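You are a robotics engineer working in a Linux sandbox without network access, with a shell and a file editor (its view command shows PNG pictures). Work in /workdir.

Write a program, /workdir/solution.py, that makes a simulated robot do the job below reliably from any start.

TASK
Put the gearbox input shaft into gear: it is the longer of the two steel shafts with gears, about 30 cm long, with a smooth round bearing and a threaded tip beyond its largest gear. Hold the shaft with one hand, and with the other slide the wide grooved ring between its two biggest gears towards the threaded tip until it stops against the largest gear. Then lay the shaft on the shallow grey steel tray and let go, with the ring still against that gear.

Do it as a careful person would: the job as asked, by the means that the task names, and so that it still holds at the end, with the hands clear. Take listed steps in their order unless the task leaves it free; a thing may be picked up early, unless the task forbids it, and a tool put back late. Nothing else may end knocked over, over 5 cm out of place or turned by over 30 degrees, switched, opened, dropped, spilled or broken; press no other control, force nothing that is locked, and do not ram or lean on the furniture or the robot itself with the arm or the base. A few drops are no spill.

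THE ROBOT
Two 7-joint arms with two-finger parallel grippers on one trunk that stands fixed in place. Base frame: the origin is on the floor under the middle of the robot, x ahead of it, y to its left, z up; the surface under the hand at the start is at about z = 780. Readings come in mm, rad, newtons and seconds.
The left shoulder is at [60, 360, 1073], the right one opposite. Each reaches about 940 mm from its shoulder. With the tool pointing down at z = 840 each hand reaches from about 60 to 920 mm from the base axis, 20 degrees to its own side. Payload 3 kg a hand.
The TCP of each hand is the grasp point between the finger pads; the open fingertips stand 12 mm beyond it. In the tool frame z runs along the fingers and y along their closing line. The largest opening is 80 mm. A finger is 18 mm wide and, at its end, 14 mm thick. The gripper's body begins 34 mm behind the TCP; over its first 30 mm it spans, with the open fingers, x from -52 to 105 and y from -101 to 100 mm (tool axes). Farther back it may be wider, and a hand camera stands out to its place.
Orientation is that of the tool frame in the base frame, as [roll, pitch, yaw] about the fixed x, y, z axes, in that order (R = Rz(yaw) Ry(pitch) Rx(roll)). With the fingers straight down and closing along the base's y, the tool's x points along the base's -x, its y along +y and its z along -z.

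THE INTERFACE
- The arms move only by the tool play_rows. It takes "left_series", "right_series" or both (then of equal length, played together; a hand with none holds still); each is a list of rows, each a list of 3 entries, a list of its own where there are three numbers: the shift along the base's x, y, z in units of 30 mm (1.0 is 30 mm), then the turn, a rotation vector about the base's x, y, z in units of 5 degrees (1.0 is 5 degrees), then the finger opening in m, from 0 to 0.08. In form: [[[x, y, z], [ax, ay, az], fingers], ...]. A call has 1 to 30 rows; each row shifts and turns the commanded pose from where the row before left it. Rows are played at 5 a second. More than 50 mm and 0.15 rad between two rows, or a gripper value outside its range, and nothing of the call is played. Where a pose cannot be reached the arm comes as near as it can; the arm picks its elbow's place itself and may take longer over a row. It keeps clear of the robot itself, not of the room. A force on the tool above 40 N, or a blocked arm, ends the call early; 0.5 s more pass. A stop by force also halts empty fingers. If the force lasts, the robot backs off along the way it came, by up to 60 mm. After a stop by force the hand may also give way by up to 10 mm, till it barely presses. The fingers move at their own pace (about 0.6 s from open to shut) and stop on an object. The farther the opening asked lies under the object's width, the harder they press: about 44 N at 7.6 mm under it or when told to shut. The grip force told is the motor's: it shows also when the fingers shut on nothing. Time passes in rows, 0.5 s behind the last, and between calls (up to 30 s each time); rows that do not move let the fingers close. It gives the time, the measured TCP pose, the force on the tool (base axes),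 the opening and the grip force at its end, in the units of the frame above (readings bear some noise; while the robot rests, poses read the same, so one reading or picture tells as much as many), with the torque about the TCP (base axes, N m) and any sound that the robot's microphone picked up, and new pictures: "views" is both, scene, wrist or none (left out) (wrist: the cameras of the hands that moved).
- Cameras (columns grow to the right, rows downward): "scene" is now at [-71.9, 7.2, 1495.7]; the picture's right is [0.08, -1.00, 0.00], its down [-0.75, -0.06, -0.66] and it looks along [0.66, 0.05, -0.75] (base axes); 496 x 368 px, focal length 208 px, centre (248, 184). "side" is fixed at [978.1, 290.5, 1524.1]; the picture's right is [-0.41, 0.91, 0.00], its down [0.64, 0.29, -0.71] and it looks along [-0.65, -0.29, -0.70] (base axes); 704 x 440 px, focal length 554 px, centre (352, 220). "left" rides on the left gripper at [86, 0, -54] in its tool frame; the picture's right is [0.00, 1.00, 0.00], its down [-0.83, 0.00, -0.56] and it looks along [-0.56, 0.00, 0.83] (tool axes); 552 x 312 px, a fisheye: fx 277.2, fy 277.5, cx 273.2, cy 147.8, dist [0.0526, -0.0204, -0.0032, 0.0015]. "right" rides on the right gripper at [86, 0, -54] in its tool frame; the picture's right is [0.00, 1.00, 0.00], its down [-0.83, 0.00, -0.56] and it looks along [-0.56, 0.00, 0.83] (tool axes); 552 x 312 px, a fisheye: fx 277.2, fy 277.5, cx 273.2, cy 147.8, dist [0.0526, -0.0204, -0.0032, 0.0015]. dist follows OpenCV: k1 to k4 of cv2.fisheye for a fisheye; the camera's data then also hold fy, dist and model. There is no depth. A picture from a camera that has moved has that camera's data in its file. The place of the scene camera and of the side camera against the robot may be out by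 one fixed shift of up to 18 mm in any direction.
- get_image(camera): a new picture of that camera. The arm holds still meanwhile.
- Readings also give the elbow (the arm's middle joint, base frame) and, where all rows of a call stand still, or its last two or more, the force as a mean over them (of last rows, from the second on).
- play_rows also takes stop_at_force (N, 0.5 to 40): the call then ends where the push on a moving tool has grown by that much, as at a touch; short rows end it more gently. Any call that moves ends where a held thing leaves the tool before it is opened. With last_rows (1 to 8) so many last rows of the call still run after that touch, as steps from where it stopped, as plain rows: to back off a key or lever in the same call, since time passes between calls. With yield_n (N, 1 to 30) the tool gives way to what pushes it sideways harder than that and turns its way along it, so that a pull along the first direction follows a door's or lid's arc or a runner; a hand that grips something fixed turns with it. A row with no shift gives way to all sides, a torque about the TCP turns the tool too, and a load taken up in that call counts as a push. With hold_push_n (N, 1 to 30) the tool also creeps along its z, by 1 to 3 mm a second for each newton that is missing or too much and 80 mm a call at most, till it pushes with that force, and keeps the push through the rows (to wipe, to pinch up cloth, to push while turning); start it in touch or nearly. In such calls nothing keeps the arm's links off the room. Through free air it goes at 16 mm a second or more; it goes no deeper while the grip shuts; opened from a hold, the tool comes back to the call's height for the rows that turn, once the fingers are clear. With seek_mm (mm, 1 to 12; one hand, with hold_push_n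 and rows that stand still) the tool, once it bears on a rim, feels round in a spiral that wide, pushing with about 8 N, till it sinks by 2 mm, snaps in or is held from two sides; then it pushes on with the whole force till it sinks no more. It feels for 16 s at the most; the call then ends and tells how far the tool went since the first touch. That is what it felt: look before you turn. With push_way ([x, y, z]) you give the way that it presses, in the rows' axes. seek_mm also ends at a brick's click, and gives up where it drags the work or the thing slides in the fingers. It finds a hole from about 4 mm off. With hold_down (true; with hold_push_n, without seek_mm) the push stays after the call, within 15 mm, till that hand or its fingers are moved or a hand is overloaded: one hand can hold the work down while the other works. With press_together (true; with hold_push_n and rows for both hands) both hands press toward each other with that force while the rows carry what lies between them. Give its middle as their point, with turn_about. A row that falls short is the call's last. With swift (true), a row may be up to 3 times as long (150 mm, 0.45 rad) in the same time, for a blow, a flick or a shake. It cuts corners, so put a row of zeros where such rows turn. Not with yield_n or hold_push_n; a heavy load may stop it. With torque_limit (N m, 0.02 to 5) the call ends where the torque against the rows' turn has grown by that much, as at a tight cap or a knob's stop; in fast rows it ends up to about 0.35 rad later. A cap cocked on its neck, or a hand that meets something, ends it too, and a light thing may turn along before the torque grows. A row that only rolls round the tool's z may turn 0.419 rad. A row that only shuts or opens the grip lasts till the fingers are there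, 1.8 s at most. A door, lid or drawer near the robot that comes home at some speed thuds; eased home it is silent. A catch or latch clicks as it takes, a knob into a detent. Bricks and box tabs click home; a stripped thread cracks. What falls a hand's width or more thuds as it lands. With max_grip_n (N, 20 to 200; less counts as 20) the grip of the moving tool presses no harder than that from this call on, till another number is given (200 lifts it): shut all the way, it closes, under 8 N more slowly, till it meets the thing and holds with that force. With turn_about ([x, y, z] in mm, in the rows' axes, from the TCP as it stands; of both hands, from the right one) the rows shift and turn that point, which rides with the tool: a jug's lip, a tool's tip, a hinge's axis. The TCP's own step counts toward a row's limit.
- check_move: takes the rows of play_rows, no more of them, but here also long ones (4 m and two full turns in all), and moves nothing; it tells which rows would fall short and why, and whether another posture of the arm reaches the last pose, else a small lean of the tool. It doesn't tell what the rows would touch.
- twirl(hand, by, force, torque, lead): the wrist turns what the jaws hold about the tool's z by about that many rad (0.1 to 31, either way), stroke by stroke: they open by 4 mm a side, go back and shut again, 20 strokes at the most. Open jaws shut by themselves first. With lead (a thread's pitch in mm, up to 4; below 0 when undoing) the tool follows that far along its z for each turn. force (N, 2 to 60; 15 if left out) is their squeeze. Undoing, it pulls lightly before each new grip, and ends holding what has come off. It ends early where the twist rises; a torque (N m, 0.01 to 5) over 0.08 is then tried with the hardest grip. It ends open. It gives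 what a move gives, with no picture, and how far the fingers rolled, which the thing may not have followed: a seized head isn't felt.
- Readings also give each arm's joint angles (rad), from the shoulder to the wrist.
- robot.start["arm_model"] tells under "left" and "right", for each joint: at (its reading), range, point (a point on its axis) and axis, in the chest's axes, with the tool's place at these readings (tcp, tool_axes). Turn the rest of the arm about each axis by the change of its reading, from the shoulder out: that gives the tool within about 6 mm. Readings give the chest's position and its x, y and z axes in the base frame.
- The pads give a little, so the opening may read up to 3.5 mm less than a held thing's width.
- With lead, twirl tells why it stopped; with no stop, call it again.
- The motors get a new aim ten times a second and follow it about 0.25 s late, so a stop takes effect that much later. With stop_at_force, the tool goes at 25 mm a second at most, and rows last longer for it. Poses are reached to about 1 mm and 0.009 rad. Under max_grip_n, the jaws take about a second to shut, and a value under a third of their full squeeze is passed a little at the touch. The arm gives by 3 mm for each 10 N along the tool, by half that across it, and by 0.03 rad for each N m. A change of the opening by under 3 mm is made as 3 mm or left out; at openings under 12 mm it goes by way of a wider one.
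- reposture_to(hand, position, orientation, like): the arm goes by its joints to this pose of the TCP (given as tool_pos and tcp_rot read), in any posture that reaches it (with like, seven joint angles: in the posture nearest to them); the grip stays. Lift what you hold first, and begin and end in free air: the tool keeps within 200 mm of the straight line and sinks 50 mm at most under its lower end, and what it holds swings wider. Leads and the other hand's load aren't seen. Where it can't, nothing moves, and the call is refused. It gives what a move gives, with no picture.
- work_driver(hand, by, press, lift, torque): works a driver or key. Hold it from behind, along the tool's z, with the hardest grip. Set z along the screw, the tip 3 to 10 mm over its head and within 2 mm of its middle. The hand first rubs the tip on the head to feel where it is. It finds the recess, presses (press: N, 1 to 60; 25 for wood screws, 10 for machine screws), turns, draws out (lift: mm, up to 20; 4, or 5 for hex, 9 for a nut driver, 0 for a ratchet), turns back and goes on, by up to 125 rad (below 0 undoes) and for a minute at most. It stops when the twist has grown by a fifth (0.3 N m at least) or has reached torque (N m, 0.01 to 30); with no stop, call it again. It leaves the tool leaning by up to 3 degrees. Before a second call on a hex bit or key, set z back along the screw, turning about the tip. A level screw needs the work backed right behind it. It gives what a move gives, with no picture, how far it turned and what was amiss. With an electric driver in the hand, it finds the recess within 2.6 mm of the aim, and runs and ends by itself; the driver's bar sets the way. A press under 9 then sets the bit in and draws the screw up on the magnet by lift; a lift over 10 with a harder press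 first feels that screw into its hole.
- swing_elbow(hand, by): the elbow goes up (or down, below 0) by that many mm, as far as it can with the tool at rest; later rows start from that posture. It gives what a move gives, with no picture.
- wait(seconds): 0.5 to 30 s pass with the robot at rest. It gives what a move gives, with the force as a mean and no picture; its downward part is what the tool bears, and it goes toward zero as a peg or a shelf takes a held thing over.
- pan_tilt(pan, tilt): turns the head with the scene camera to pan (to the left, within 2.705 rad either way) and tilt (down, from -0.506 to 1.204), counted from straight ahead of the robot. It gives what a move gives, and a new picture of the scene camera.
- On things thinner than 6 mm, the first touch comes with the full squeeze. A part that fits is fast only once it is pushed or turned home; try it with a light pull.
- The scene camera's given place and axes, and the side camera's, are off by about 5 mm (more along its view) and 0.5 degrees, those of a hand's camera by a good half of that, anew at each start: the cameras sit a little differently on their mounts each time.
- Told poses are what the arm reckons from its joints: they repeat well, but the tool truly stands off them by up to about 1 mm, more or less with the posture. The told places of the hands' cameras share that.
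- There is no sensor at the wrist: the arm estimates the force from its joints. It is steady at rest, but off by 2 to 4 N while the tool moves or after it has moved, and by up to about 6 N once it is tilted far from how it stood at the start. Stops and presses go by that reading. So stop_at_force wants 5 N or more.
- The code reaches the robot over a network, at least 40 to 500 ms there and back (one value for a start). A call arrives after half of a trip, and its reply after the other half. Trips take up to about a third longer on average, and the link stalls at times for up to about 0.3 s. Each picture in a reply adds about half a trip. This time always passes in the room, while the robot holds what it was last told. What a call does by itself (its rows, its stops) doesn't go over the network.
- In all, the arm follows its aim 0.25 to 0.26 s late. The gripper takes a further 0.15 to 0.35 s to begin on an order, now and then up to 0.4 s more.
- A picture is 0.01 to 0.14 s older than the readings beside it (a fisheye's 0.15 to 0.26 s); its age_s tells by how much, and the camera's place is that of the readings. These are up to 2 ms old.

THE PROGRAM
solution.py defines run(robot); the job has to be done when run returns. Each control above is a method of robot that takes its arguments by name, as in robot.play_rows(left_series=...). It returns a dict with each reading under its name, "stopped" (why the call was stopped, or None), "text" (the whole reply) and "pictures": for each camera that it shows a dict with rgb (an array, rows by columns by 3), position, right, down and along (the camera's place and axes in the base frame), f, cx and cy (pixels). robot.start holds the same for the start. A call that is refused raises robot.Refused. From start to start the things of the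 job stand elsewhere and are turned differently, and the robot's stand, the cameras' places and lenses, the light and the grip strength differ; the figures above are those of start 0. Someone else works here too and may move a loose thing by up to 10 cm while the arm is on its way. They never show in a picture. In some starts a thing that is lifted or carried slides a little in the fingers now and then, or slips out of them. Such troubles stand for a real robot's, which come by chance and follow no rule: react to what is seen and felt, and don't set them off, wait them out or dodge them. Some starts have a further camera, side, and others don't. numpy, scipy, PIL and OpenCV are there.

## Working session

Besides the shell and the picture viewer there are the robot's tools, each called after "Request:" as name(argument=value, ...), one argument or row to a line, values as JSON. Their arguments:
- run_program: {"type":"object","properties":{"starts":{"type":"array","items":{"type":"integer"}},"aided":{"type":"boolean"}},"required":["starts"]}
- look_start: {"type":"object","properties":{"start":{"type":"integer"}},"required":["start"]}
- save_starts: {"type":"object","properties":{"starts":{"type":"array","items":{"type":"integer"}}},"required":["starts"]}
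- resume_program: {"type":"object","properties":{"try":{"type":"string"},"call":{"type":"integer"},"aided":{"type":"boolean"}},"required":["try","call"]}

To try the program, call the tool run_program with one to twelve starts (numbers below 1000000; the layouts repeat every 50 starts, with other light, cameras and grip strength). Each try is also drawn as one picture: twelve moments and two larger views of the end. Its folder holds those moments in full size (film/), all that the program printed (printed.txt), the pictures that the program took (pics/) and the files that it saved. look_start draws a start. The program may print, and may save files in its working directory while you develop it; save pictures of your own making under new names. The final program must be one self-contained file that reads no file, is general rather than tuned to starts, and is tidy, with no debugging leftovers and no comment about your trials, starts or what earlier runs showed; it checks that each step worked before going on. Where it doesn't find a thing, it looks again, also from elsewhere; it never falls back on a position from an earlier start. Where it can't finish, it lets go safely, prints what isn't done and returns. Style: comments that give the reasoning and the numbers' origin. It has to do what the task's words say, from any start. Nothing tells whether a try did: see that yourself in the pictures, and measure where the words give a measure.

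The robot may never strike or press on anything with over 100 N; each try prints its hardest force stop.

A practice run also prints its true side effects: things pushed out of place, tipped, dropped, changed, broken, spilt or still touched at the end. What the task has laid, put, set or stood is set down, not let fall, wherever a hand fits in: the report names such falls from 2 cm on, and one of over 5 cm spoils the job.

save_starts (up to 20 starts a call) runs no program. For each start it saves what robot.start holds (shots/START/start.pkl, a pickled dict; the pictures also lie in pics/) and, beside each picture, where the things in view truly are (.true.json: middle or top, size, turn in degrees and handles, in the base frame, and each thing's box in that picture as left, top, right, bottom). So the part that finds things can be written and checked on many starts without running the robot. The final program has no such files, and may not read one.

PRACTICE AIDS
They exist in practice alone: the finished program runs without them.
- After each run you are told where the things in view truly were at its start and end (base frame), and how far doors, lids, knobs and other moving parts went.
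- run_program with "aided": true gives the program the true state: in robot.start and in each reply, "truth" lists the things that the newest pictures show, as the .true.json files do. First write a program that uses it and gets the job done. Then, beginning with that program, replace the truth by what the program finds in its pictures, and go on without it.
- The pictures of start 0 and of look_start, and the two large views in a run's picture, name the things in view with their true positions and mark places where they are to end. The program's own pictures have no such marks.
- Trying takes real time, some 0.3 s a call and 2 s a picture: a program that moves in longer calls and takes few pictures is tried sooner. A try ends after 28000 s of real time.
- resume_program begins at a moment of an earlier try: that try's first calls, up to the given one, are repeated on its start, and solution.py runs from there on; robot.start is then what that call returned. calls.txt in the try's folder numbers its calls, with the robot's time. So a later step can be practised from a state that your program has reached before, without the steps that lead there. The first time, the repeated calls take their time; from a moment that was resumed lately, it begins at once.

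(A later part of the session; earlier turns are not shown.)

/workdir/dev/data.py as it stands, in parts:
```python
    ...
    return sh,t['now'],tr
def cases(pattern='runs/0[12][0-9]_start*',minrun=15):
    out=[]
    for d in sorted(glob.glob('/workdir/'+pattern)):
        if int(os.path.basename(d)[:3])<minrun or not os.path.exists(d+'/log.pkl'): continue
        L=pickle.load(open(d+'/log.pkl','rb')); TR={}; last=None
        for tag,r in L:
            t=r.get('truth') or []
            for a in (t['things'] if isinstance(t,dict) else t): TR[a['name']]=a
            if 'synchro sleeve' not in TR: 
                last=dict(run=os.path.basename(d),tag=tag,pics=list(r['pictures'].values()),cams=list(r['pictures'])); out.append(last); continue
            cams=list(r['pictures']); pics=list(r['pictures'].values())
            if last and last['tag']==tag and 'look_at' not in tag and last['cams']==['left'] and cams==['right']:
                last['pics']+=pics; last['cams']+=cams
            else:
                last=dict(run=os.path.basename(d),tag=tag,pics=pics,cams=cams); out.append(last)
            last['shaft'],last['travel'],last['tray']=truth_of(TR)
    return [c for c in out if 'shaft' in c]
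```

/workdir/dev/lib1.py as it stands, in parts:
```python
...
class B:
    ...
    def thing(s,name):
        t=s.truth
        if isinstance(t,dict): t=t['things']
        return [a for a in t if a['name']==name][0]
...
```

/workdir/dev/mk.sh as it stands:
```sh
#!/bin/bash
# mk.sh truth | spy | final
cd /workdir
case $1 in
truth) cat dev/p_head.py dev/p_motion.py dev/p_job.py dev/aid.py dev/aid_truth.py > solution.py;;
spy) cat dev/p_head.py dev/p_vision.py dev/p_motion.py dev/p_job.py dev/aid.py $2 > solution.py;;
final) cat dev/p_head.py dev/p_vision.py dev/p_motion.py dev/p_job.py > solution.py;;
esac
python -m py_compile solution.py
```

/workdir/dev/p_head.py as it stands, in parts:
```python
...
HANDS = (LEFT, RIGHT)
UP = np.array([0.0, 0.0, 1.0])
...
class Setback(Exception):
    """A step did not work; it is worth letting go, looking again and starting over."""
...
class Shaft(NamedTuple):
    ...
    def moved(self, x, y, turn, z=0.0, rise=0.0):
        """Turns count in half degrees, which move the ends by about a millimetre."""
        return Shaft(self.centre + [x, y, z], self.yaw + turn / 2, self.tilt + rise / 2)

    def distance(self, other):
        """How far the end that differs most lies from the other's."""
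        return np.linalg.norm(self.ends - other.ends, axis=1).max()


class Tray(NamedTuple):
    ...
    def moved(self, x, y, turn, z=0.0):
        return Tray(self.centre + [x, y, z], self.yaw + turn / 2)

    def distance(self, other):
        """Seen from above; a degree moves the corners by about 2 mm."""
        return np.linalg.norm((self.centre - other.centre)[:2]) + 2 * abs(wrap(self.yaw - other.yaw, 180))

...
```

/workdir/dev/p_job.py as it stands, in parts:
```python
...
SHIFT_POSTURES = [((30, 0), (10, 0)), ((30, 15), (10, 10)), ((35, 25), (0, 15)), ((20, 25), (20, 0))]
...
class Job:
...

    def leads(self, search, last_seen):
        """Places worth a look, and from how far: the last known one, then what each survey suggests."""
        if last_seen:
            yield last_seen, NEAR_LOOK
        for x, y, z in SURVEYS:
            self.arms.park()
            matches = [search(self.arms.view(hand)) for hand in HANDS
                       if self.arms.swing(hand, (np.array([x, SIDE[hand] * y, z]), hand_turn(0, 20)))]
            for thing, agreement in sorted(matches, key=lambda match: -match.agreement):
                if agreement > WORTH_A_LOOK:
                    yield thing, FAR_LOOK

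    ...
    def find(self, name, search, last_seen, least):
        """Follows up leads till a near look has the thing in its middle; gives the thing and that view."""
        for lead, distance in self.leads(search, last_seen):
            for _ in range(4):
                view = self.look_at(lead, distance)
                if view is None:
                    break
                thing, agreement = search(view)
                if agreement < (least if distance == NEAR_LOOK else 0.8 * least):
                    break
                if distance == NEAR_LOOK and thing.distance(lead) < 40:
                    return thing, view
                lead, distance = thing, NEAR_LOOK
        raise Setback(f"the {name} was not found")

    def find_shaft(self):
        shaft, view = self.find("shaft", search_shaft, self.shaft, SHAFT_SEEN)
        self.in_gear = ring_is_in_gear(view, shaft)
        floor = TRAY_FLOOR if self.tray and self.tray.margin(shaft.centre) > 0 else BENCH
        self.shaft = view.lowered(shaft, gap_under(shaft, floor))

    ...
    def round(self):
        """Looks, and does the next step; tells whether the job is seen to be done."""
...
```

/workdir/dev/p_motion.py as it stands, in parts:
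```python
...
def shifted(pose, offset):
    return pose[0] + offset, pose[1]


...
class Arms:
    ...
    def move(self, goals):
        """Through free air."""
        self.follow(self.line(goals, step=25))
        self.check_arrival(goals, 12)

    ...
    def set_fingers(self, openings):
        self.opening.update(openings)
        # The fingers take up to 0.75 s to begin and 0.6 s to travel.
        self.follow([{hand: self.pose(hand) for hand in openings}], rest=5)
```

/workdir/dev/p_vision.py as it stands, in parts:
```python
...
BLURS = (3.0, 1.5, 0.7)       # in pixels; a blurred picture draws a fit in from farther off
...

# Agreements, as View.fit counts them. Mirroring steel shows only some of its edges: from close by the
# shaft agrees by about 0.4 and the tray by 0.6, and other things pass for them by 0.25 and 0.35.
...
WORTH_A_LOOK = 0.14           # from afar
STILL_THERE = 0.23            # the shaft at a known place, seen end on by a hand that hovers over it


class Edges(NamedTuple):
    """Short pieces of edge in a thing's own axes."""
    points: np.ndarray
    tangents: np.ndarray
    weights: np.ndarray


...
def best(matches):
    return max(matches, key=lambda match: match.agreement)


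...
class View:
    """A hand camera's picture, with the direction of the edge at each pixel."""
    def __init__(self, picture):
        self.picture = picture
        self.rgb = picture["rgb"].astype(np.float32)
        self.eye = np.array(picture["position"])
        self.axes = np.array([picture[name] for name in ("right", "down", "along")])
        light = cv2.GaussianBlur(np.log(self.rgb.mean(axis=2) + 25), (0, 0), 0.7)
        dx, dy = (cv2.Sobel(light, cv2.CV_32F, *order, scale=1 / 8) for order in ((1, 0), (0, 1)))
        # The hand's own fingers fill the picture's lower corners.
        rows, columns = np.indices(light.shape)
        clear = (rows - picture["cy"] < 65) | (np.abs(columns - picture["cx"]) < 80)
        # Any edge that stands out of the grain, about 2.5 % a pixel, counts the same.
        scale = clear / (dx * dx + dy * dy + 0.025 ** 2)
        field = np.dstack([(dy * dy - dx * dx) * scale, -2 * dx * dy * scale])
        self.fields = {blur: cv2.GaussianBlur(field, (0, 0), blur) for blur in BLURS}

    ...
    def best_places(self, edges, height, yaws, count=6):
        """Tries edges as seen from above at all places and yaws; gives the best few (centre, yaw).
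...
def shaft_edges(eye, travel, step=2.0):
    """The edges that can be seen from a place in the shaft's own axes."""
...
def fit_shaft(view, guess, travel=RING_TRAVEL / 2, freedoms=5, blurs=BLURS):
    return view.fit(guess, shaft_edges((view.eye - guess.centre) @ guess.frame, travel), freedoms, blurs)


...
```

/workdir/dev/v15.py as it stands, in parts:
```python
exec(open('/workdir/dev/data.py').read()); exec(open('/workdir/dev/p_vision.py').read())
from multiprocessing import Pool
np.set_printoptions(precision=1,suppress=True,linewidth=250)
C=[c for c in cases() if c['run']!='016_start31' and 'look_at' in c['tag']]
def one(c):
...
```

View /workdir/runs/021_start56/film.png

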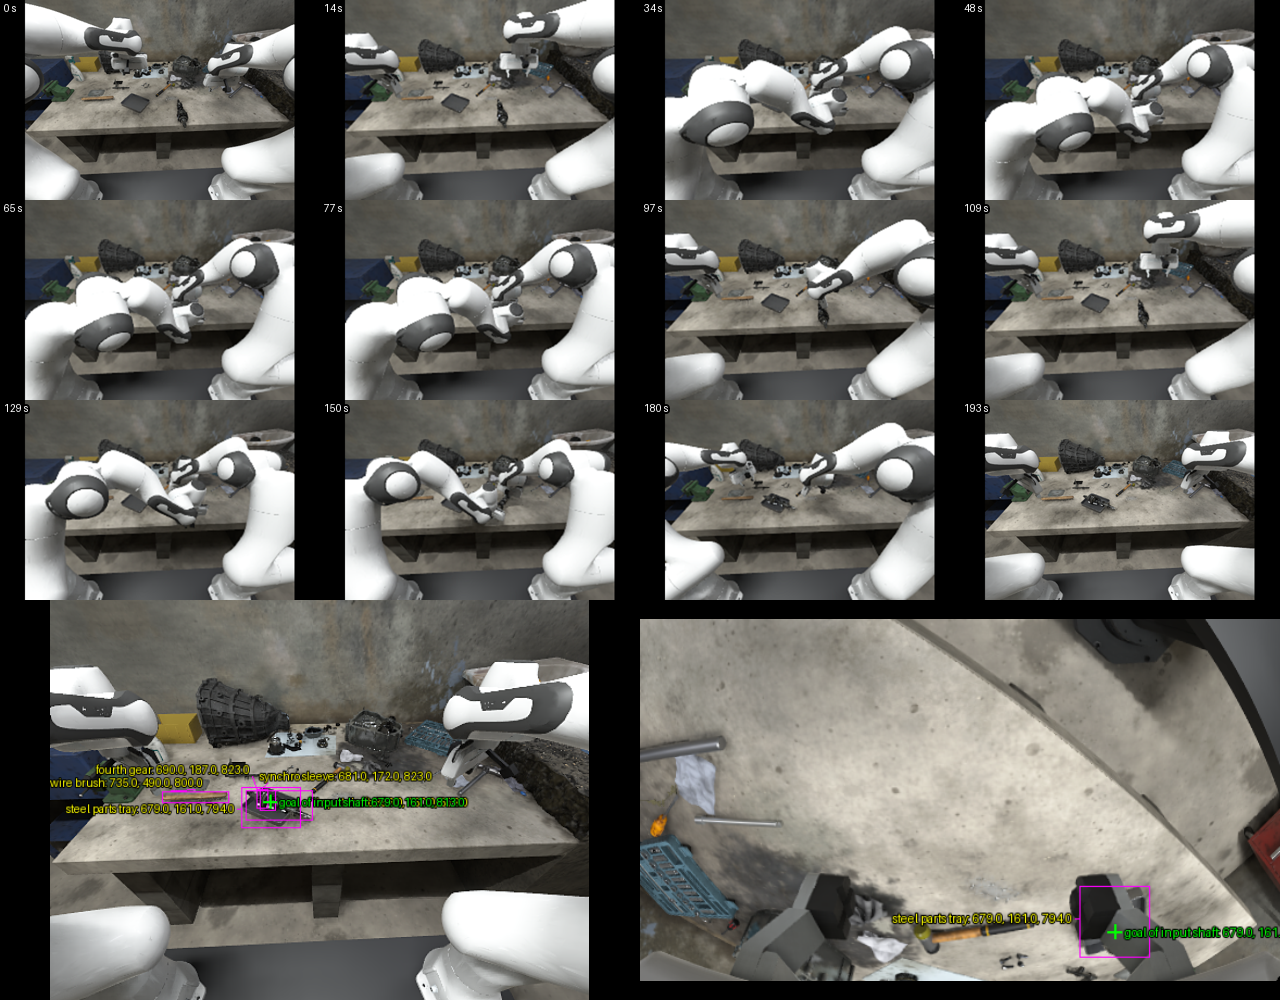

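```bash
cd /workdir/dev; sed -i "s#runs/0\[12\]\[0-9\]_start\*#runs/0[1-9][0-9]_start*#" data.py
cat > v16.py <<'EOF'
exec(open('/workdir/dev/data.py').read()); SRC=open('/workdir/dev/p_vision.py').read()
from multiprocessing import Pool
np.set_printoptions(precision=2,suppress=True,linewidth=250)
C=[c for c in cases() if c['run']!='016_start31' and 'look_at' in c['tag'] and 'find_shaft' in c['tag']]
seen={}; S=[]
for c in C:
    d=np.linalg.norm(c['pics'][0]['position']-c['shaft'].centre); k=(c['run'],c['cams'][0],d>290,c['shaft'].tilt>5)
    if k not in seen: seen[k]=1; c['far']=d>290; S.append(c)
def one(c):
    v=View(c['pics'][0]); t=c['shaft']
    F=[fit_shaft(v,Shaft(x,y,3.5)) for x,y in v.best_places(shaft_edges(UP*1000,2.5),820.,np.arange(0,360,4),8)]
    g=[f for f in F if f.thing.distance(t)<25]; b=[f for f in F if f.thing.distance(t)>=25]
    ref=lambda f:max(fit_shaft(v,f.thing,tr,blurs=BLURS[-1:]).agreement for tr in (0,5))
    light=cv2.GaussianBlur(np.log(v.rgb.mean(axis=2) + 25), (0, 0), 0.7); m=np.hypot(*[cv2.Sobel(light, cv2.CV_32F, *o, scale=1 / 8) for o in ((1, 0), (0, 1))])
    return best(g).agreement if g else 0, ref(best(g)) if g else 0, best(b).agreement, ref(best(b)), best(b).thing.distance(t), np.median(m)*10, v.rgb.mean()/100
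for cfg in sys.argv[1:]:
    src=SRC
    if '=>' in cfg:
        for part in cfg.split(';;'):
            a,b=part.split('=>'); assert a in src; src=src.replace(a,b)
    exec(src)
    with Pool(2) as P: R=np.array(P.map(one,S))
    far=np.array([c['far'] for c in S]); print(cfg)
    for f in (0,1):
        Q=R[far==f]; print(' far' if f else ' near',len(Q),*[f"\n   {n} {np.percentile(Q[:,k],[0,5,50,95,100])}" for k,n in enumerate(['good','good2','bad','bad2','badd','med','bright'])])
    if cfg=='base':
        for i in np.argsort(R[:,1])[:12]: print(S[i]['run'],S[i]['cams'],far[i],R[i])
        for i in np.argsort(-R[:,3])[:6]: print(S[i]['run'],S[i]['cams'],far[i],R[i])
EOF
export OMP_NUM_THREADS=1 OPENBLAS_NUM_THREADS=1; python v16.py base
```

```text
base
 near 50 
   good [0.32 0.33 0.35 0.38 0.39] 
   good2 [0.36 0.36 0.4  0.42 0.43] 
   bad [0.15 0.15 0.18 0.19 0.19] 
   bad2 [0.14 0.15 0.19 0.2  0.21] 
   badd [ 80.17 290.64 357.81 361.86 363.24] 
   med [0.12 0.12 0.14 0.17 0.17] 
   bright [0.98 1.04 1.23 1.53 1.66]
 far 4 
   good [0.25 0.25 0.28 0.29 0.29] 
   good2 [0.29 0.29 0.33 0.34 0.34] 
   bad [0.14 0.14 0.15 0.16 0.16] 
   bad2 [0.14 0.14 0.15 0.16 0.17] 
   badd [289.76 290.05 324.01 360.49 361.23] 
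   med [0.12 0.12 0.12 0.14 0.14] 
   bright [1.08 1.09 1.21 1.29 1.3 ]
021_start53 ['right'] True [  0.25   0.29   0.14   0.14 289.76   0.12   1.18]
021_start50 ['right'] True [  0.27   0.32   0.15   0.16 361.23   0.12   1.3 ]
021_start51 ['right'] True [  0.29   0.33   0.15   0.15 356.32   0.12   1.25]
021_start56 ['right'] True [  0.29   0.34   0.16   0.17 291.69   0.14   1.08]
016_start6 ['right'] False [  0.33   0.36   0.17   0.18 291.75   0.13   1.18]
020_start54 ['right'] False [  0.33   0.36   0.18   0.18 358.8    0.14   1.2 ]
016_start1 ['left'] False [  0.33   0.36   0.15   0.15 297.99   0.12   1.43]
021_start53 ['right'] False [  0.32   0.36   0.18   0.19 291.23   0.12   1.11]
015_start3 ['left'] False [  0.34   0.37   0.16   0.16 357.34   0.13   1.48]
016_start32 ['left'] False [  0.34   0.38   0.16   0.17 294.62   0.12   1.58]
020_start64 ['left'] False [  0.35   0.38   0.16   0.17 360.68   0.16   1.33]
020_start58 ['left'] False [  0.34   0.38   0.15   0.16 361.99   0.14   1.08]
020_start63 ['right'] False [  0.36   0.41   0.19   0.21 358.02   0.12   1.28]
016_start32 ['right'] False [  0.36   0.41   0.19   0.21 360.77   0.13   1.03]
018_start20 ['left'] False [  0.38   0.41   0.19   0.2  363.24   0.17   1.13]
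015_start9 ['right'] False [  0.36   0.4    0.18   0.2  357.36   0.17   1.17]
020_start57 ['right'] False [  0.37   0.4    0.19   0.2  361.74   0.13   1.23]
015_start3 ['right'] False [  0.34   0.38   0.19   0.2  358.99   0.12   1.16]
```

```bash
cd /workdir/dev; python - <<'EOF'
v=open('p_vision.py').read()
a=v.index('# Agreements, as View.fit'); b=v.index('class Edges')
v=v[:a]+'''# Least agreements of a match. Mirroring steel shows only some of its edges: from close by, the shaft
# agrees with its model by about 0.35 and the tray by 0.6, other things with them by up to 0.2 and 0.35.
SHAFT_SEEN, TRAY_SEEN = 0.25, 0.42


'''+v[b:]
v=v.replace('STILL_THERE','SHAFT_SEEN')
open('p_vision.py','w').write(v)
j=open('p_job.py').read()
j=j.replace('def leads(self, search, last_seen):','def leads(self, search, last_seen, least):').replace('self.leads(search, last_seen)','self.leads(search, last_seen, least)')
j=j.replace('''                if agreement > WORTH_A_LOOK:
''','''                if agreement > 0.5 * least:       # fewer edges show from afar
''')
open('p_job.py','w').write(j)
EOF
cat > inject.py <<'EOF'

# ---- fault injection
FAULT={}
_init=Job.__init__
def init(s,robot):
    _init(s,robot)
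    rng=np.random.default_rng(int(abs(robot.start['left_tool_pos'][0]*1000+robot.start['pictures']['left']['rgb'].sum()))+SEED)
    FAULT.update(kind=str(rng.choice(KINDS)),f=rng.uniform(*FRAC),a=rng.uniform(0,2*np.pi),r=rng.uniform(0,1))
    print('fault',{k:(round(v,2) if not isinstance(v,str) else v) for k,v in FAULT.items()})
Job.__init__=init
def off(lo,hi):
    r=lo+(hi-lo)*FAULT['r']; return r*np.cos(FAULT['a']),r*np.sin(FAULT['a'])
def due(*k):
    if FAULT.get('kind') in k: FAULT['was']=FAULT.pop('kind'); return True
_carry=Job.carry
def carry(s,path,widths,**o):
    if due('L','R','LR'):
        _carry(s,path[:max(2,int(len(path)*FAULT['f']))],widths)
        s.arms.set_fingers({h:70 for h in HANDS if h[0].upper() in FAULT['was']})
        raise Setback('injected slip')
    return _carry(s,path,widths,**o)
Job.carry=carry
_ft=Job.find_tray
def ft(s):
    _ft(s)
    if due('tray'): s.tray=s.tray.moved(*off(30,100),0)
Job.find_tray=ft
_hover=Job.hover
def hover(s,postures,goals):
    step='S' if postures is SHIFT_POSTURES else 'C'
    if due('pre'+step): s.shaft=s.shaft.moved(*off(15,100),0)
    g=_hover(s,postures,goals)
    if due('post'+step):
        d=np.r_[off(12,60),0]; g={h:shifted(p,d) for h,p in g.items()}; s.arms.move({h:shifted(p,UP*60) for h,p in g.items()})
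    return g
Job.hover=hover
EOF
(cat inject.py; echo "KINDS=['L','R']; FRAC=(0.55,1.0); SEED=0") > inj_cfg.py; ./mk.sh spy dev/inj_cfg.py
cat > brief.sh <<'EOF'
#!/bin/bash
# brief.sh RUN : short account of each try
for d in /workdir/runs/$1_start*; do echo "== $(basename $d)"; grep -E 'stopped|heard: [^c]|out of reach' $d/trace.txt | sed -E 's/ j\[[^]]*\]//g' | cut -c1-260; done
EOF
chmod +x brief.sh
```

```text
(no output)
```

Request:
run_program(
  starts=[59,61,62,65,66,67,68,69],
  aided=true,
)

```text
start 59: the program ran to its end; ended at 305 s after 137 calls; force stops 0; side effects: none; picture: runs/022_start59/film.png
truly, at the start (base frame, mm): input shaft middle [590.0, -203.0, 815.0], turned -90.0 degrees; synchro sleeve middle [546.0, -202.0, 820.0], slid to 0.0 (shut -5.0, open 5.0); steel parts tray middle [735.0, 189.0, 794.0], turned -107.0 degrees; ball bearing middle [504.0, -202.0, 826.0], turned -90.0 degrees; spacer collar middle [492.0, -201.0, 827.0], turned -90.0 degrees; fourth gear middle [524.0, -202.0, 823.0], turned to 0.5 degrees (shut 0.0, open 360.0); third gear middle [566.0, -203.0, 818.0], turned to 0.2 degrees (shut 0.0, open 360.0); wire brush middle [785.0, 490.0, 800.0], turned -86.0 degrees; flange bolt middle [953.0, 84.0, 786.0], turned 5.0 degrees; long shift fork middle [971.0, 326.0, 807.0], turned -4.0 degrees; flange bolt middle [991.0, 117.0, 786.0], turned -30.0 degrees
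truly, at the end (base frame, mm): input shaft middle [722.0, 151.0, 822.0], turned 163.0 degrees; synchro sleeve middle [736.0, 198.0, 823.0], slid to 5.0 (shut -5.0, open 5.0); steel parts tray middle [734.0, 185.0, 794.0], turned -107.0 degrees; spacer collar middle [750.0, 245.0, 823.0], turned 163.0 degrees; wire brush middle [785.0, 490.0, 800.0], turned -86.0 degrees
truly, parts that move: synchro sleeve slides from -5 (shut) to 5 (open) mm: 0 at the start, 0 to 5 on the way, 5 at the end; fourth gear turns from 0 (shut) to 360 (open) degrees: 0.5 at the start, 0.4 to 3.2 on the way, 2.4 at the end; third gear turns from 0 (shut) to 360 (open) degrees: 0.2 at the start, -1.5 to 0.2 on the way, -1.5 at the end
fault {'kind': 'L', 'f': 0.98, 'a': 5.67, 'r': 0.78}
Starting over: injected slip.
Done: the shaft lies on the tray with the ring against the largest gear.

start 61: the program ran to its end; ended at 241 s after 121 calls; force stops 1, the hardest at 40 N; side effects: none; picture: runs/022_start61/film.png
truly, at the start (base frame, mm): input shaft middle [490.0, -203.0, 815.0], turned -90.0 degrees; synchro sleeve middle [446.0, -202.0, 820.0], slid to 0.0 (shut -5.0, open 5.0); steel parts tray middle [565.0, 160.0, 794.0], turned 47.0 degrees; third gear middle [466.0, -203.0, 818.0], turned to 0.2 degrees (shut 0.0, open 360.0); fourth gear middle [424.0, -202.0, 823.0], turned to 0.5 degrees (shut 0.0, open 360.0); ball bearing middle [404.0, -202.0, 826.0], turned -90.0 degrees; spacer collar middle [392.0, -201.0, 827.0], turned -90.0 degrees; flange bolt middle [853.0, 84.0, 786.0], turned 5.0 degrees
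truly, at the end (base frame, mm): input shaft middle [477.0, 115.0, 822.0], turned 136.0 degrees; synchro sleeve middle [511.0, 150.0, 823.0], slid to 5.0 (shut -5.0, open 5.0); steel parts tray middle [497.0, 144.0, 794.0], turned 47.0 degrees; wire brush middle [685.0, 490.0, 800.0], turned -86.0 degrees; spacer collar middle [546.0, 185.0, 823.0], turned 136.0 degrees; ball bearing middle [537.0, 177.0, 823.0], turned 136.0 degrees; fourth gear middle [523.0, 162.0, 823.0], turned to 2.5 degrees (shut 0.0, open 360.0); third gear middle [494.0, 132.0, 822.0], turned to 0.8 degrees (shut 0.0, open 360.0)
truly, parts that move: synchro sleeve slides from -5 (shut) to 5 (open) mm: 0 at the start, 0 to 5 on the way, 5 at the end; third gear turns from 0 (shut) to 360 (open) degrees: 0.2 at the start, -1.9 to 0.8 on the way, 0.8 at the end; fourth gear turns from 0 (shut) to 360 (open) degrees: 0.5 at the start, 0.1 to 3.1 on the way, 2.5 at the end
fault {'kind': 'R', 'f': 0.74, 'a': 3.2, 'r': 0.96}
Starting over: injected slip.
Done: the shaft lies on the tray with the ring against the largest gear.

start 62: the program ran to its end; ended at 265 s after 136 calls; force stops 0; side effects: none; picture: runs/022_start62/film.png
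truly, at the start (base frame, mm): input shaft middle [540.0, -203.0, 815.0], turned -90.0 degrees; synchro sleeve middle [496.0, -202.0, 820.0], slid to 0.0 (shut -5.0, open 5.0); steel parts tray middle [667.0, 165.0, 794.0], turned -36.0 degrees; spacer collar middle [442.0, -201.0, 827.0], turned -90.0 degrees; ball bearing middle [454.0, -202.0, 826.0], turned -90.0 degrees; fourth gear middle [474.0, -202.0, 823.0], turned to 0.5 degrees (shut 0.0, open 360.0); third gear middle [516.0, -203.0, 818.0], turned to 0.2 degrees (shut 0.0, open 360.0); flange bolt middle [903.0, 84.0, 786.0], turned 5.0 degrees; flange bolt middle [941.0, 117.0, 786.0], turned -30.0 degrees; wire brush middle [735.0, 490.0, 800.0], turned -86.0 degrees
truly, at the end (base frame, mm): input shaft middle [652.0, 139.0, 828.0], turned 144.0 degrees; synchro sleeve middle [680.0, 179.0, 825.0], slid to 5.0 (shut -5.0, open 5.0); steel parts tray middle [667.0, 165.0, 794.0], turned -36.0 degrees; wire brush middle [735.0, 490.0, 800.0], turned -86.0 degrees; spacer collar middle [709.0, 219.0, 822.0], turned 144.0 degrees; ball bearing middle [702.0, 209.0, 822.0], turned 144.0 degrees; fourth gear middle [690.0, 193.0, 824.0], turned to 1.8 degrees (shut 0.0, open 360.0); third gear middle [666.0, 159.0, 826.0], turned to -1.7 degrees (shut 0.0, open 360.0)
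truly, parts that move: synchro sleeve slides from -5 (shut) to 5 (open) mm: 0 at the start, 0 to 5 on the way, 5 at the end; fourth gear turns from 0 (shut) to 360 (open) degrees: 0.5 at the start, 0.4 to 3.1 on the way, 1.8 at the end; third gear turns from 0 (shut) to 360 (open) degrees: 0.2 at the start, -1.8 to 0.2 on the way, -1.7 at the end
fault {'kind': 'R', 'f': 0.97, 'a': 0.08, 'r': 0.66}
Starting over: injected slip.
Done: the shaft lies on the tray with the ring against the largest gear.

start 65: the program ran to its end; ended at 283 s after 128 calls; force stops 0; side effects: none; picture: runs/022_start65/film.png
truly, at the start (base frame, mm): input shaft middle [490.0, -103.0, 815.0], turned -90.0 degrees; synchro sleeve middle [446.0, -103.0, 820.0], slid to 0.0 (shut -5.0, open 5.0); steel parts tray middle [637.0, 331.0, 794.0], turned -101.0 degrees; third gear middle [466.0, -103.0, 818.0], turned to 0.2 degrees (shut 0.0, open 360.0); fourth gear middle [424.0, -102.0, 823.0], turned to 0.5 degrees (shut 0.0, open 360.0); ball bearing middle [404.0, -102.0, 826.0], turned -90.0 degrees; spacer collar middle [392.0, -101.0, 827.0], turned -90.0 degrees; flange bolt middle [853.0, 184.0, 786.0], turned 5.0 degrees; flange bolt middle [891.0, 217.0, 786.0], turned -30.0 degrees; flange bolt middle [887.0, 159.0, 786.0], turned 70.0 degrees; soft-faced mallet middle [807.0, 1.0, 795.0], turned -131.0 degrees; flange bolt middle [919.0, 194.0, 786.0], turned 20.0 degrees
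truly, at the end (base frame, mm): input shaft middle [630.0, 294.0, 822.0], turned 169.0 degrees; synchro sleeve middle [640.0, 342.0, 823.0], slid to 5.0 (shut -5.0, open 5.0); steel parts tray middle [637.0, 331.0, 794.0], turned -101.0 degrees; spacer collar middle [649.0, 391.0, 823.0], turned 169.0 degrees; ball bearing middle [647.0, 379.0, 823.0], turned 169.0 degrees; fourth gear middle [643.0, 359.0, 823.0], turned to 1.9 degrees (shut 0.0, open 360.0); third gear middle [635.0, 318.0, 822.0], turned to -0.8 degrees (shut 0.0, open 360.0); wire brush middle [685.0, 590.0, 800.0], turned -86.0 degrees
truly, parts that move: synchro sleeve slides from -5 (shut) to 5 (open) mm: 0 at the start, 0 to 5 on the way, 5 at the end; third gear turns from 0 (shut) to 360 (open) degrees: 0.2 at the start, -1.2 to 0.4 on the way, -0.8 at the end; fourth gear turns from 0 (shut) to 360 (open) degrees: 0.5 at the start, 0.5 to 3.2 on the way, 1.9 at the end
fault {'kind': 'L', 'f': 0.69, 'a': 3.97, 'r': 0.13}
Starting over: injected slip.
Done: the shaft lies on the tray with the ring against the largest gear.

start 66: the program ran to its end; ended at 592 s after 342 calls; force stops 0; side effects: parts tray was pushed out of place; picture: runs/022_start66/film.png
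truly, at the start (base frame, mm): input shaft middle [540.0, -103.0, 815.0], turned -90.0 degrees; synchro sleeve middle [496.0, -102.0, 820.0], slid to 0.0 (shut -5.0, open 5.0); steel parts tray middle [658.0, 314.0, 794.0], turned -69.0 degrees; third gear middle [516.0, -103.0, 818.0], turned to 0.2 degrees (shut 0.0, open 360.0); fourth gear middle [474.0, -102.0, 823.0], turned to 0.5 degrees (shut 0.0, open 360.0); ball bearing middle [454.0, -102.0, 826.0], turned -90.0 degrees; spacer collar middle [442.0, -101.0, 827.0], turned -90.0 degrees; soft-faced mallet middle [857.0, 1.0, 795.0], turned -131.0 degrees; dark oily rag middle [945.0, -225.0, 791.0], its own corners [[927.0, -207.0, 780.0], [907.0, -265.0, 799.0], [910.0, -270.0, 789.0], [1020.0, -200.0, 782.0]], 45% lying open
truly, at the end (base frame, mm): input shaft middle [663.0, 383.0, 822.0], turned 179.0 degrees; synchro sleeve middle [665.0, 432.0, 823.0], slid to 5.0 (shut -5.0, open 5.0); steel parts tray middle [658.0, 451.0, 794.0], turned -81.0 degrees; third gear middle [664.0, 407.0, 822.0], turned to -6.2 degrees (shut 0.0, open 360.0); fourth gear middle [665.0, 449.0, 823.0], turned to 3.0 degrees (shut 0.0, open 360.0); ball bearing middle [666.0, 470.0, 823.0], turned 179.0 degrees; spacer collar middle [666.0, 482.0, 823.0], turned 179.0 degrees; wire brush middle [735.0, 590.0, 800.0], turned -85.0 degrees
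truly, parts that move: synchro sleeve slides from -5 (shut) to 5 (open) mm: 0 at the start, 0 to 5 on the way, 5 at the end; third gear turns from 0 (shut) to 360 (open) degrees: 0.2 at the start, -8.6 to 0.2 on the way, -6.2 at the end; fourth gear turns from 0 (shut) to 360 (open) degrees: 0.5 at the start, 0.3 to 3 on the way, 3 at the end; vice jaw slides from 0 (shut) to 80 (open) mm: -0 at the start, -0 to -0 on the way, -0 at the end
fault {'kind': 'R', 'f': 0.57, 'a': 1.65, 'r': 0.41}
Starting over: injected slip.
Starting over: the shaft slipped from the left hand.
Starting over: the shaft slipped from the right hand.
Starting over: the two hands do not reach the shaft.
Starting over: the two hands do not reach the shaft.
Starting over: the two hands do not reach the shaft.
Starting over: the two hands do not reach the shaft.
Starting over: the two hands do not reach the shaft.
Starting over: the two hands do not reach the shaft.
Starting over: the two hands do not reach the shaft.
Starting over: the two hands do not reach the shaft.
Not done: laying the shaft on the tray.

start 67: the program ran to its end; ended at 254 s after 135 calls; force stops 0; side effects: none; picture: runs/022_start67/film.png
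truly, at the start (base frame, mm): input shaft middle [490.0, -153.0, 815.0], turned -90.0 degrees; synchro sleeve middle [446.0, -153.0, 820.0], slid to 0.0 (shut -5.0, open 5.0); steel parts tray middle [521.0, 249.0, 794.0], turned -133.0 degrees; third gear middle [466.0, -153.0, 818.0], turned to 0.2 degrees (shut 0.0, open 360.0); fourth gear middle [424.0, -152.0, 823.0], turned to 0.5 degrees (shut 0.0, open 360.0); ball bearing middle [404.0, -152.0, 826.0], turned -90.0 degrees; spacer collar middle [392.0, -151.0, 827.0], turned -90.0 degrees; soft-faced mallet middle [807.0, -49.0, 795.0], turned -131.0 degrees; dark oily rag middle [895.0, -275.0, 791.0], its own corners [[877.0, -257.0, 780.0], [857.0, -316.0, 799.0], [860.0, -320.0, 789.0], [970.0, -250.0, 782.0]], 45% lying open
truly, at the end (base frame, mm): input shaft middle [497.0, 230.0, 822.0], turned 138.0 degrees; synchro sleeve middle [530.0, 266.0, 823.0], slid to 5.0 (shut -5.0, open 5.0); steel parts tray middle [521.0, 249.0, 794.0], turned -133.0 degrees; spacer collar middle [563.0, 303.0, 823.0], turned 138.0 degrees; ball bearing middle [555.0, 294.0, 823.0], turned 138.0 degrees; fourth gear middle [541.0, 279.0, 823.0], turned to 1.9 degrees (shut 0.0, open 360.0); third gear middle [513.0, 248.0, 822.0], turned to -2.5 degrees (shut 0.0, open 360.0); wire brush middle [685.0, 540.0, 800.0], turned -86.0 degrees
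truly, parts that move: synchro sleeve slides from -5 (shut) to 5 (open) mm: 0 at the start, 0 to 5 on the way, 5 at the end; third gear turns from 0 (shut) to 360 (open) degrees: 0.2 at the start, -2.9 to 0.3 on the way, -2.5 at the end; fourth gear turns from 0 (shut) to 360 (open) degrees: 0.5 at the start, 0.4 to 2.8 on the way, 1.9 at the end
fault {'kind': 'R', 'f': 0.56, 'a': 5.51, 'r': 0.36}
Starting over: injected slip.
Done: the shaft lies on the tray with the ring against the largest gear.

start 68: the program ran to its end; ended at 280 s after 132 calls; force stops 0; side effects: none; picture: runs/022_start68/film.png
truly, at the start (base frame, mm): input shaft middle [490.0, -153.0, 815.0], turned -90.0 degrees; synchro sleeve middle [446.0, -153.0, 820.0], slid to 0.0 (shut -5.0, open 5.0); steel parts tray middle [523.0, 275.0, 794.0], turned -129.0 degrees; third gear middle [466.0, -153.0, 818.0], turned to 0.2 degrees (shut 0.0, open 360.0); fourth gear middle [424.0, -152.0, 823.0], turned to 0.5 degrees (shut 0.0, open 360.0); ball bearing middle [404.0, -152.0, 826.0], turned -90.0 degrees; spacer collar middle [392.0, -151.0, 827.0], turned -90.0 degrees; soft-faced mallet middle [807.0, -49.0, 795.0], turned -131.0 degrees; dark oily rag middle [895.0, -275.0, 791.0], its own corners [[877.0, -257.0, 780.0], [857.0, -316.0, 799.0], [860.0, -320.0, 789.0], [970.0, -250.0, 782.0]], 45% lying open
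truly, at the end (base frame, mm): input shaft middle [498.0, 249.0, 822.0], turned 141.0 degrees; synchro sleeve middle [529.0, 287.0, 823.0], slid to 5.0 (shut -5.0, open 5.0); steel parts tray middle [523.0, 275.0, 794.0], turned -129.0 degrees; spacer collar middle [560.0, 325.0, 823.0], turned 141.0 degrees; ball bearing middle [553.0, 316.0, 823.0], turned 141.0 degrees; fourth gear middle [540.0, 300.0, 823.0], turned to 2.0 degrees (shut 0.0, open 360.0); third gear middle [514.0, 268.0, 822.0], turned to 0.1 degrees (shut 0.0, open 360.0); wire brush middle [685.0, 540.0, 800.0], turned -86.0 degrees
truly, parts that move: synchro sleeve slides from -5 (shut) to 5 (open) mm: 0 at the start, 0 to 5 on the way, 5 at the end; third gear turns from 0 (shut) to 360 (open) degrees: 0.2 at the start, -0.2 to 0.2 on the way, 0.1 at the end; fourth gear turns from 0 (shut) to 360 (open) degrees: 0.5 at the start, 0.5 to 2.8 on the way, 2 at the end
fault {'kind': 'L', 'f': 0.88, 'a': 5.25, 'r': 0.17}
Starting over: the shaft slipped from the right hand.
Done: the shaft lies on the tray with the ring against the largest gear.

start 69: the program ran to its end; ended at 277 s after 137 calls; force stops 0; side effects: none; picture: runs/022_start69/film.png
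truly, at the start (base frame, mm): input shaft middle [590.0, -103.0, 815.0], turned -90.0 degrees; synchro sleeve middle [546.0, -103.0, 820.0], slid to 0.0 (shut -5.0, open 5.0); steel parts tray middle [610.0, 329.0, 794.0], turned 16.0 degrees; third gear middle [566.0, -103.0, 818.0], turned to 0.2 degrees (shut 0.0, open 360.0); fourth gear middle [524.0, -102.0, 823.0], turned to 0.5 degrees (shut 0.0, open 360.0); ball bearing middle [504.0, -102.0, 826.0], turned -90.0 degrees; spacer collar middle [492.0, -101.0, 827.0], turned -90.0 degrees
truly, at the end (base frame, mm): input shaft middle [578.0, 325.0, 822.0], turned 106.0 degrees; synchro sleeve middle [625.0, 339.0, 823.0], slid to 5.0 (shut -5.0, open 5.0); steel parts tray middle [610.0, 329.0, 794.0], turned 16.0 degrees; third gear middle [602.0, 332.0, 822.0], turned to -0.6 degrees (shut 0.0, open 360.0); fourth gear middle [642.0, 344.0, 823.0], turned to 2.1 degrees (shut 0.0, open 360.0); ball bearing middle [661.0, 349.0, 823.0], turned 106.0 degrees; spacer collar middle [673.0, 352.0, 823.0], turned 106.0 degrees
truly, parts that move: synchro sleeve slides from -5 (shut) to 5 (open) mm: 0 at the start, 0 to 5 on the way, 5 at the end; third gear turns from 0 (shut) to 360 (open) degrees: 0.2 at the start, -0.6 to 0.2 on the way, -0.6 at the end; fourth gear turns from 0 (shut) to 360 (open) degrees: 0.5 at the start, 0.2 to 3 on the way, 2.1 at the end
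fault {'kind': 'R', 'f': 0.56, 'a': 2.51, 'r': 0.88}
Starting over: injected slip.
Done: the shaft lies on the tray with the ring against the largest gear.
```

```bash
cd /workdir; cat > dev/tr.sh <<'EOF'
#!/bin/bash
# tr.sh RUN_startS from to
awk -v a=$2 -v b=$3 '{if($1+0>0)n=$1+0; if(n>=a&&n<=b)print}' /workdir/runs/$1/trace.txt | grep -v 'park/swing' | sed -E 's/ j\[[^]]*\]//g; s/\.[0-9]//g; s/, /,/g; s/(carry_to_tray|shift_ring|find_shaft|find_tray)\///; s/\/follow//; s/; the commanded pose is now the measured one//' | cut -c1-${4:-200}
EOF
chmod +x dev/tr.sh; grep -E ' T \[' runs/022_start61/trace.txt | sed -E 's/\.0//g' | cut -c1-140 | awk '{k=$0; sub(/^[0-9]+ [^ ]+ /,"",k); if(k!=p)print; p=k}'; grep -n stopped runs/022_start61/trace.txt | sed -E 's/ j\[[^]]*\]//g' | cut -c1-400;  echo; grep -E ' T \[' runs/022_start66/trace.txt | sed -E 's/\.0//g' | cut -c1-140 | awk '{k=$0; sub(/^[0-9]+ [^ ]+ /,"",k); if(k!=p)print; p=k}'; grep -n stopped runs/022_start66/trace.txt | sed -E 's/ j\[[^]]*\]//g' | cut -c1-300
```

```text
4 find_shaft/find/leads/view T [446, -202, 820] [-0.99, 02, 0.12] 0 [565, 160] 47
49 find_shaft/find/look_at/view T [440, -205, 820] [-0.99, 04, 0.12] 5 [565, 160] 47
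84 find_shaft/find/look_at/view T [570, -71, 820] [0.16, 0.98, 0.12] 5 [497, 144] 47
107 carry_to_tray/view T [506, 153, 853] [0.68, 0.74, 03] 5 [497, 144] 47
118 find_shaft/find/look_at/view T [511, 150, 823] [0.7, 0.72, 01] 5 [497, 144] 47
89:76 carry_to_tray/carry/set_fingers/follow t153.0 r[523.3, -230.4, 859.1] F[1.2, 0.5, -0.2] w69.5/0.2 stopped in row 1 (left hand): the force on the tool passed its limit at 40 N (the readings are from after the stop); the commanded pose is now the measured one

4 find_shaft/find/leads/view T [496, -102, 820] [-0.99, 02, 0.12] 0 [658, 314] -69
50 find_shaft/find/look_at/view T [488, -106, 820] [-0.99, 04, 0.12] 5 [658, 314] -69
100 find_shaft/find/look_at/view T [561, -12, 820] [-0.3, 0.95, 0.12] 5 [658, 314] -69
120 carry_to_tray/view T [660, 324, 846] [-0.15, 0.99, -04] 5 [659, 433] -81
159 find_shaft/find/look_at/view T [651, 289, 830] [-0.15, 0.97, 0.18] 5 [659, 434] -81
216 find_shaft/find/look_at/view T [665, 432, 823] [03, 1, 01] 5 [658, 451] -81
139:121 carry_to_tray/carry/carry/follow t228.1 l[639.0, 357.1, 862.1] F[-1.1, -0.9, -0.2] w0.0/22.9 r[678.5, 112.1, 861.4] F[1.6, -1.8, -5.8] w17.9/30.7 stopped in row 4 (left hand): the held thing left the tool; the commanded pose is now the measured one
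215:189 carry_to_tray/carry/carry/follow t336.4 l[666.7, 503.2, 857.4] F[-0.3, -3.4, -9.4] w26.9/30.4 r[655.6, 254.6, 857.1] F[-0.1, 1.8, 1.0] w0.0/21.8 stopped in row 28 (right hand): the held thing left the tool; the commanded pose is now the measured one
```

```bash
cd /workdir; dev/tr.sh 022_start61 73 79 260; echo; dev/tr.sh 022_start66 101 124 250;  dev/tr.sh 022_start66 150 226 170 | grep -v set_down
```

```text
73 plan_carry/can_follow every row is in reach
74 carry/carry t146 l[423,-106,857] F[-2,0,-9] w26/27 r[616,-268,858] F[3,0,-7] w18/28
75 carry/carry t151 l[547,20,857] F[-4,2,-10] w26/27 r[522,-231,858] F[3,-0,-6] w18/28
76 carry/set_fingers t153 r[523,-230,859] F[1,0,-0] w69/0 stopped in row 1 (left hand): the force on the tool passed its limit at 40 N (the readings are from after the stop)
77 set_fingers t155 l[548,19,859] F[-1,2,1] w49/0 r[523,-230,858] F[1,0,0] w79/0
78 shift t157 l[548,19,918] F[-1,0,0] w49/0 r[522,-230,918] F[0,1,-1] w79/0
79 shift t159 l[548,19,950] F[-1,0,-0] w79/0 r[523,-230,950] F[-0,1,-1] w79/0

102 ft/find/look_at/swing t192 l[668,310,946] F[-2,-1,-0] w80/0
103 ft/find/look_at/view T [561,-12,820] [-0,05,02] 5 [658,314] -69
   # search_tray [662,308,808] 110 09  ERR [4,-5,0] -0
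105 hover/hover/swing t197 l[541,146,978] F[-0,-0,0] w80/0
106 hover/hover/swing t199 r[618,-274,952] F[-0,1,0] w80/0
107 hover/hover/can_reach/can_follow every row is in reach
108 hover/hover/move t201 l[542,56,913] F[-0,0,1] w80/0 r[618,-183,887] F[0,-0,1] w80/0
109 hover/hover/view T [561,-12,820] [-0,05,02] 5 [658,314] -69
110 hover/hover/view T [561,-12,820] [-0,05,02] 5 [658,314] -69
   # confirm_shaft [562,-17,820] 107 5  ERR [-0,-0,1] -0 -1 from  ERR [-2,-2,1] -0 -1
111 hover/hover/move t203 l[539,57,889] F[-0,-0,0] w80/0 r[614,-182,863] F[1,1,1] w80/0
112 set_fingers t205 l[539,57,889] F[-0,-0,0] w60/0 r[614,-182,862] F[0,1,0] w51/0
113 approach t209 l[539,57,828] F[-0,-1,-0] w60/0
114 approach t212 r[615,-182,802] F[0,1,1] w51/0
115 approach t213 r[615,-182,802] F[1,0,0] w51/0
116 grip/set_fingers t216 l[539,57,828] F[-0,-1,-0] w26/30 r[615,-182,802] F[1,1,1] w17/31
117 plan_carry/can_follow every row is in reach
118 carry/carry t222 l[598,237,856] F[-2,-0,-12] w26/31 r[653,-8,857] F[0,-0,-8] w17/30
119 carry/carry t226 l[649,395,856] F[-3,0,-11] w26/31 r[686,145,857] F[2,-1,-6] w17/31
120 view T [660,324,846] [-05,09,-04] 5 [659,433] -81
   # tray_is_under False
121 carry/carry t228 l[639,357,862] F[-1,-0,-0] w0/22 r[678,112,861] F[1,-1,-5] w17/30 stopped in row 4 (left hand): the held thing left the tool
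122 set_down/shift t229 r[678,112,860] F[1,-4,-4] w17/30
123 set_down/shift t230 r[679,111,858] F[1,-2,-4] w17/31
124 set_down/shift t232 r[679,112,856] F[2,-3,-2] w17/31
152 set_fingers t272 l[640,352,870] F[-0,0,-1] w49/0 r[677,113,801] F[1,2,0] w49/0
153 shift t274 l[638,357,921] F[-0,-0,-0] w49/0 r[677,113,859] F[-0,3,-0] w49/0
154 shift t276 l[638,357,950] F[-1,-0,-2] w80/0 r[677,114,950] F[0,1,0] w80/0
155 find/look_at/make_way_for/park/shift t278 l[638,477,980] F[-0,-2,-0] w80/0 r[677,-6,980] F[0,2,-0] w80/0
158 find/look_at/swing t286 l[660,269,957] F[-1,-2,-0] w80/0
159 find/look_at/view T [651,289,830] [-05,07,08] 5 [659,434] -81
   # search_shaft [652,279,823] 98 9 08  ERR [-5,-0,-4] -0 -0
   # ring_is_in_gear True
160 ft/find/look_at/swing t288 l[668,311,946] F[-1,-2,-1] w80/0
161 ft/find/look_at/view T [651,289,830] [-05,07,08] 5 [659,434] -81
   # search_tray [664,434,808] 96 01  ERR [5,0,0] -2
163 ft/find/leads/swing t293 l[509,249,1149] F[-1,-2,-2] w80/0
164 ft/find/leads/view T [651,289,830] [-05,07,08] 5 [659,434] -81
   # search_tray [660,438,790] 99 08  ERR [1,4,-17] 0
165 ft/find/leads/swing t297 r[510,-250,1150] F[1,0,-1] w80/0
166 ft/find/leads/view T [651,289,830] [-05,07,08] 5 [659,434] -81
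   # search_tray [304,-332,808] 89 01  ERR [-354,-766,0] -9
169 ft/find/look_at/swing t304 l[645,435,1020] F[-1,-2,-0] w80/0
170 ft/find/look_at/view T [651,289,830] [-05,07,08] 5 [659,434] -81
   # search_tray [663,430,808] 98 09  ERR [4,-3,0] -1
171 ft/find/look_at/swing t306 l[670,430,946] F[-2,-2,-0] w80/0
172 ft/find/look_at/view T [651,289,830] [-05,07,08] 5 [659,434] -81
   # search_tray [664,431,808] 98 05  ERR [5,-2,0] -0
174 hover/hover/swing t311 l[640,447,992] F[-1,-2,-0] w80/0
175 hover/hover/swing t314 r[675,19,949] F[0,1,-0] w80/0
176 hover/hover/can_reach/can_follow every row is in reach
177 hover/hover/move t316 l[640,356,927] F[-0,-2,-1] w80/0 r[674,108,885] F[-0,0,-1] w80/0
178 hover/hover/view T [651,289,830] [-05,07,08] 5 [659,434] -81
179 hover/hover/view T [651,289,830] [-05,07,08] 5 [659,434] -81
   # confirm_shaft [650,282,829] 98 9  ERR [-1,1,0] -0 -0 from  ERR [-4,1,0] -0 -0
180 hover/hover/move t317 l[640,359,902] F[-0,-2,-0] w80/0 r[674,112,860] F[0,2,-0] w80/0
181 set_fingers t320 l[640,359,902] F[-0,-2,-0] w60/0 r[674,112,860] F[0,2,-0] w51/0
182 approach t323 l[639,359,841] F[-1,-2,0] w60/0
183 approach t327 r[674,112,800] F[-0,2,-1] w51/0
184 grip/set_fingers t329 l[640,359,841] F[-0,-3,0] w26/30 r[675,112,800] F[0,1,-0] w17/30
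185 plan_carry/can_follow right hand would fall short: row 23,24,25,26,27,28,29 (row 23: the arm is stretched; short by 12 mm and 0 rad; no clear posture reaches the last
186 plan_carry/can_follow right hand would fall short: row 24,25,26,27,28,29 (row 24: the arm is stretched; short by 5 mm and 0 rad; no clear posture reaches the last pos
187 plan_carry/can_follow right hand would fall short: row 26,27,28,29,30 (row 26: the arm is stretched; short by 8 mm and 017 rad; no clear posture reaches the last pose
188 plan_carry/can_follow every row is in reach
189 carry/carry t336 l[666,503,857] F[-0,-3,-9] w26/30 r[655,254,857] F[-0,1,1] w0/21 stopped in row 28 (right hand): the held thing left the tool
209 set_fingers t365 l[667,504,826] F[-1,-1,-0] w49/0 r[655,254,857] F[-0,2,0] w49/0
210 shift t367 l[666,502,879] F[-0,-3,-3] w49/0 r[655,254,916] F[0,1,0] w49/0
211 shift t369 l[666,502,949] F[-0,-2,-1] w79/0 r[654,254,950] F[-0,2,0] w79/0
212 find/look_at/make_way_for/park/shift t371 l[666,623,980] F[-1,-2,-0] w79/0 r[655,134,980] F[0,2,-1] w79/0
215 find/look_at/swing t379 l[670,414,958] F[-1,-2,-2] w79/0
216 find/look_at/view T [665,432,823] [03,1,01] 5 [658,451] -81
   # search_shaft [665,423,817] 87 0 07  ERR [-3,-1,-5] -0 0
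   # ring_is_in_gear True
217 ft/find/look_at/swing t382 l[671,432,946] F[-2,-2,-0] w79/0
218 ft/find/look_at/view T [665,432,823] [03,1,01] 5 [658,451] -81
   # search_tray [657,448,808] 98 01  ERR [-0,-2,0] -0
220 hover/hover/swing t388 l[667,592,973] F[-1,-3,-0] w79/0
221 hover/hover/swing t391 r[658,160,970] F[0,0,0] w79/0
222 hover/hover/can_reach/can_follow right hand would fall short: row 1,2,3 (row 1: the arm is stretched; short by 13 mm and 0 rad; no clear posture reaches the last pose
223 hover/hover/swing t393 l[667,592,974] F[-0,-3,-1] w79/0
224 hover/hover/swing t395 l[668,592,974] F[-1,0,-0] w79/0
225 hover/hover/can_reach/can_follow right hand would fall short: row 1,2,3 (row 1: the arm is stretched; short by 16 mm and 0 rad; no clear posture reaches the last pose
226 set_fingers t396 l[668,592,974] F[-0,0,-0] w79/0 r[658,159,970] F[0,1,-1] w79/0
```

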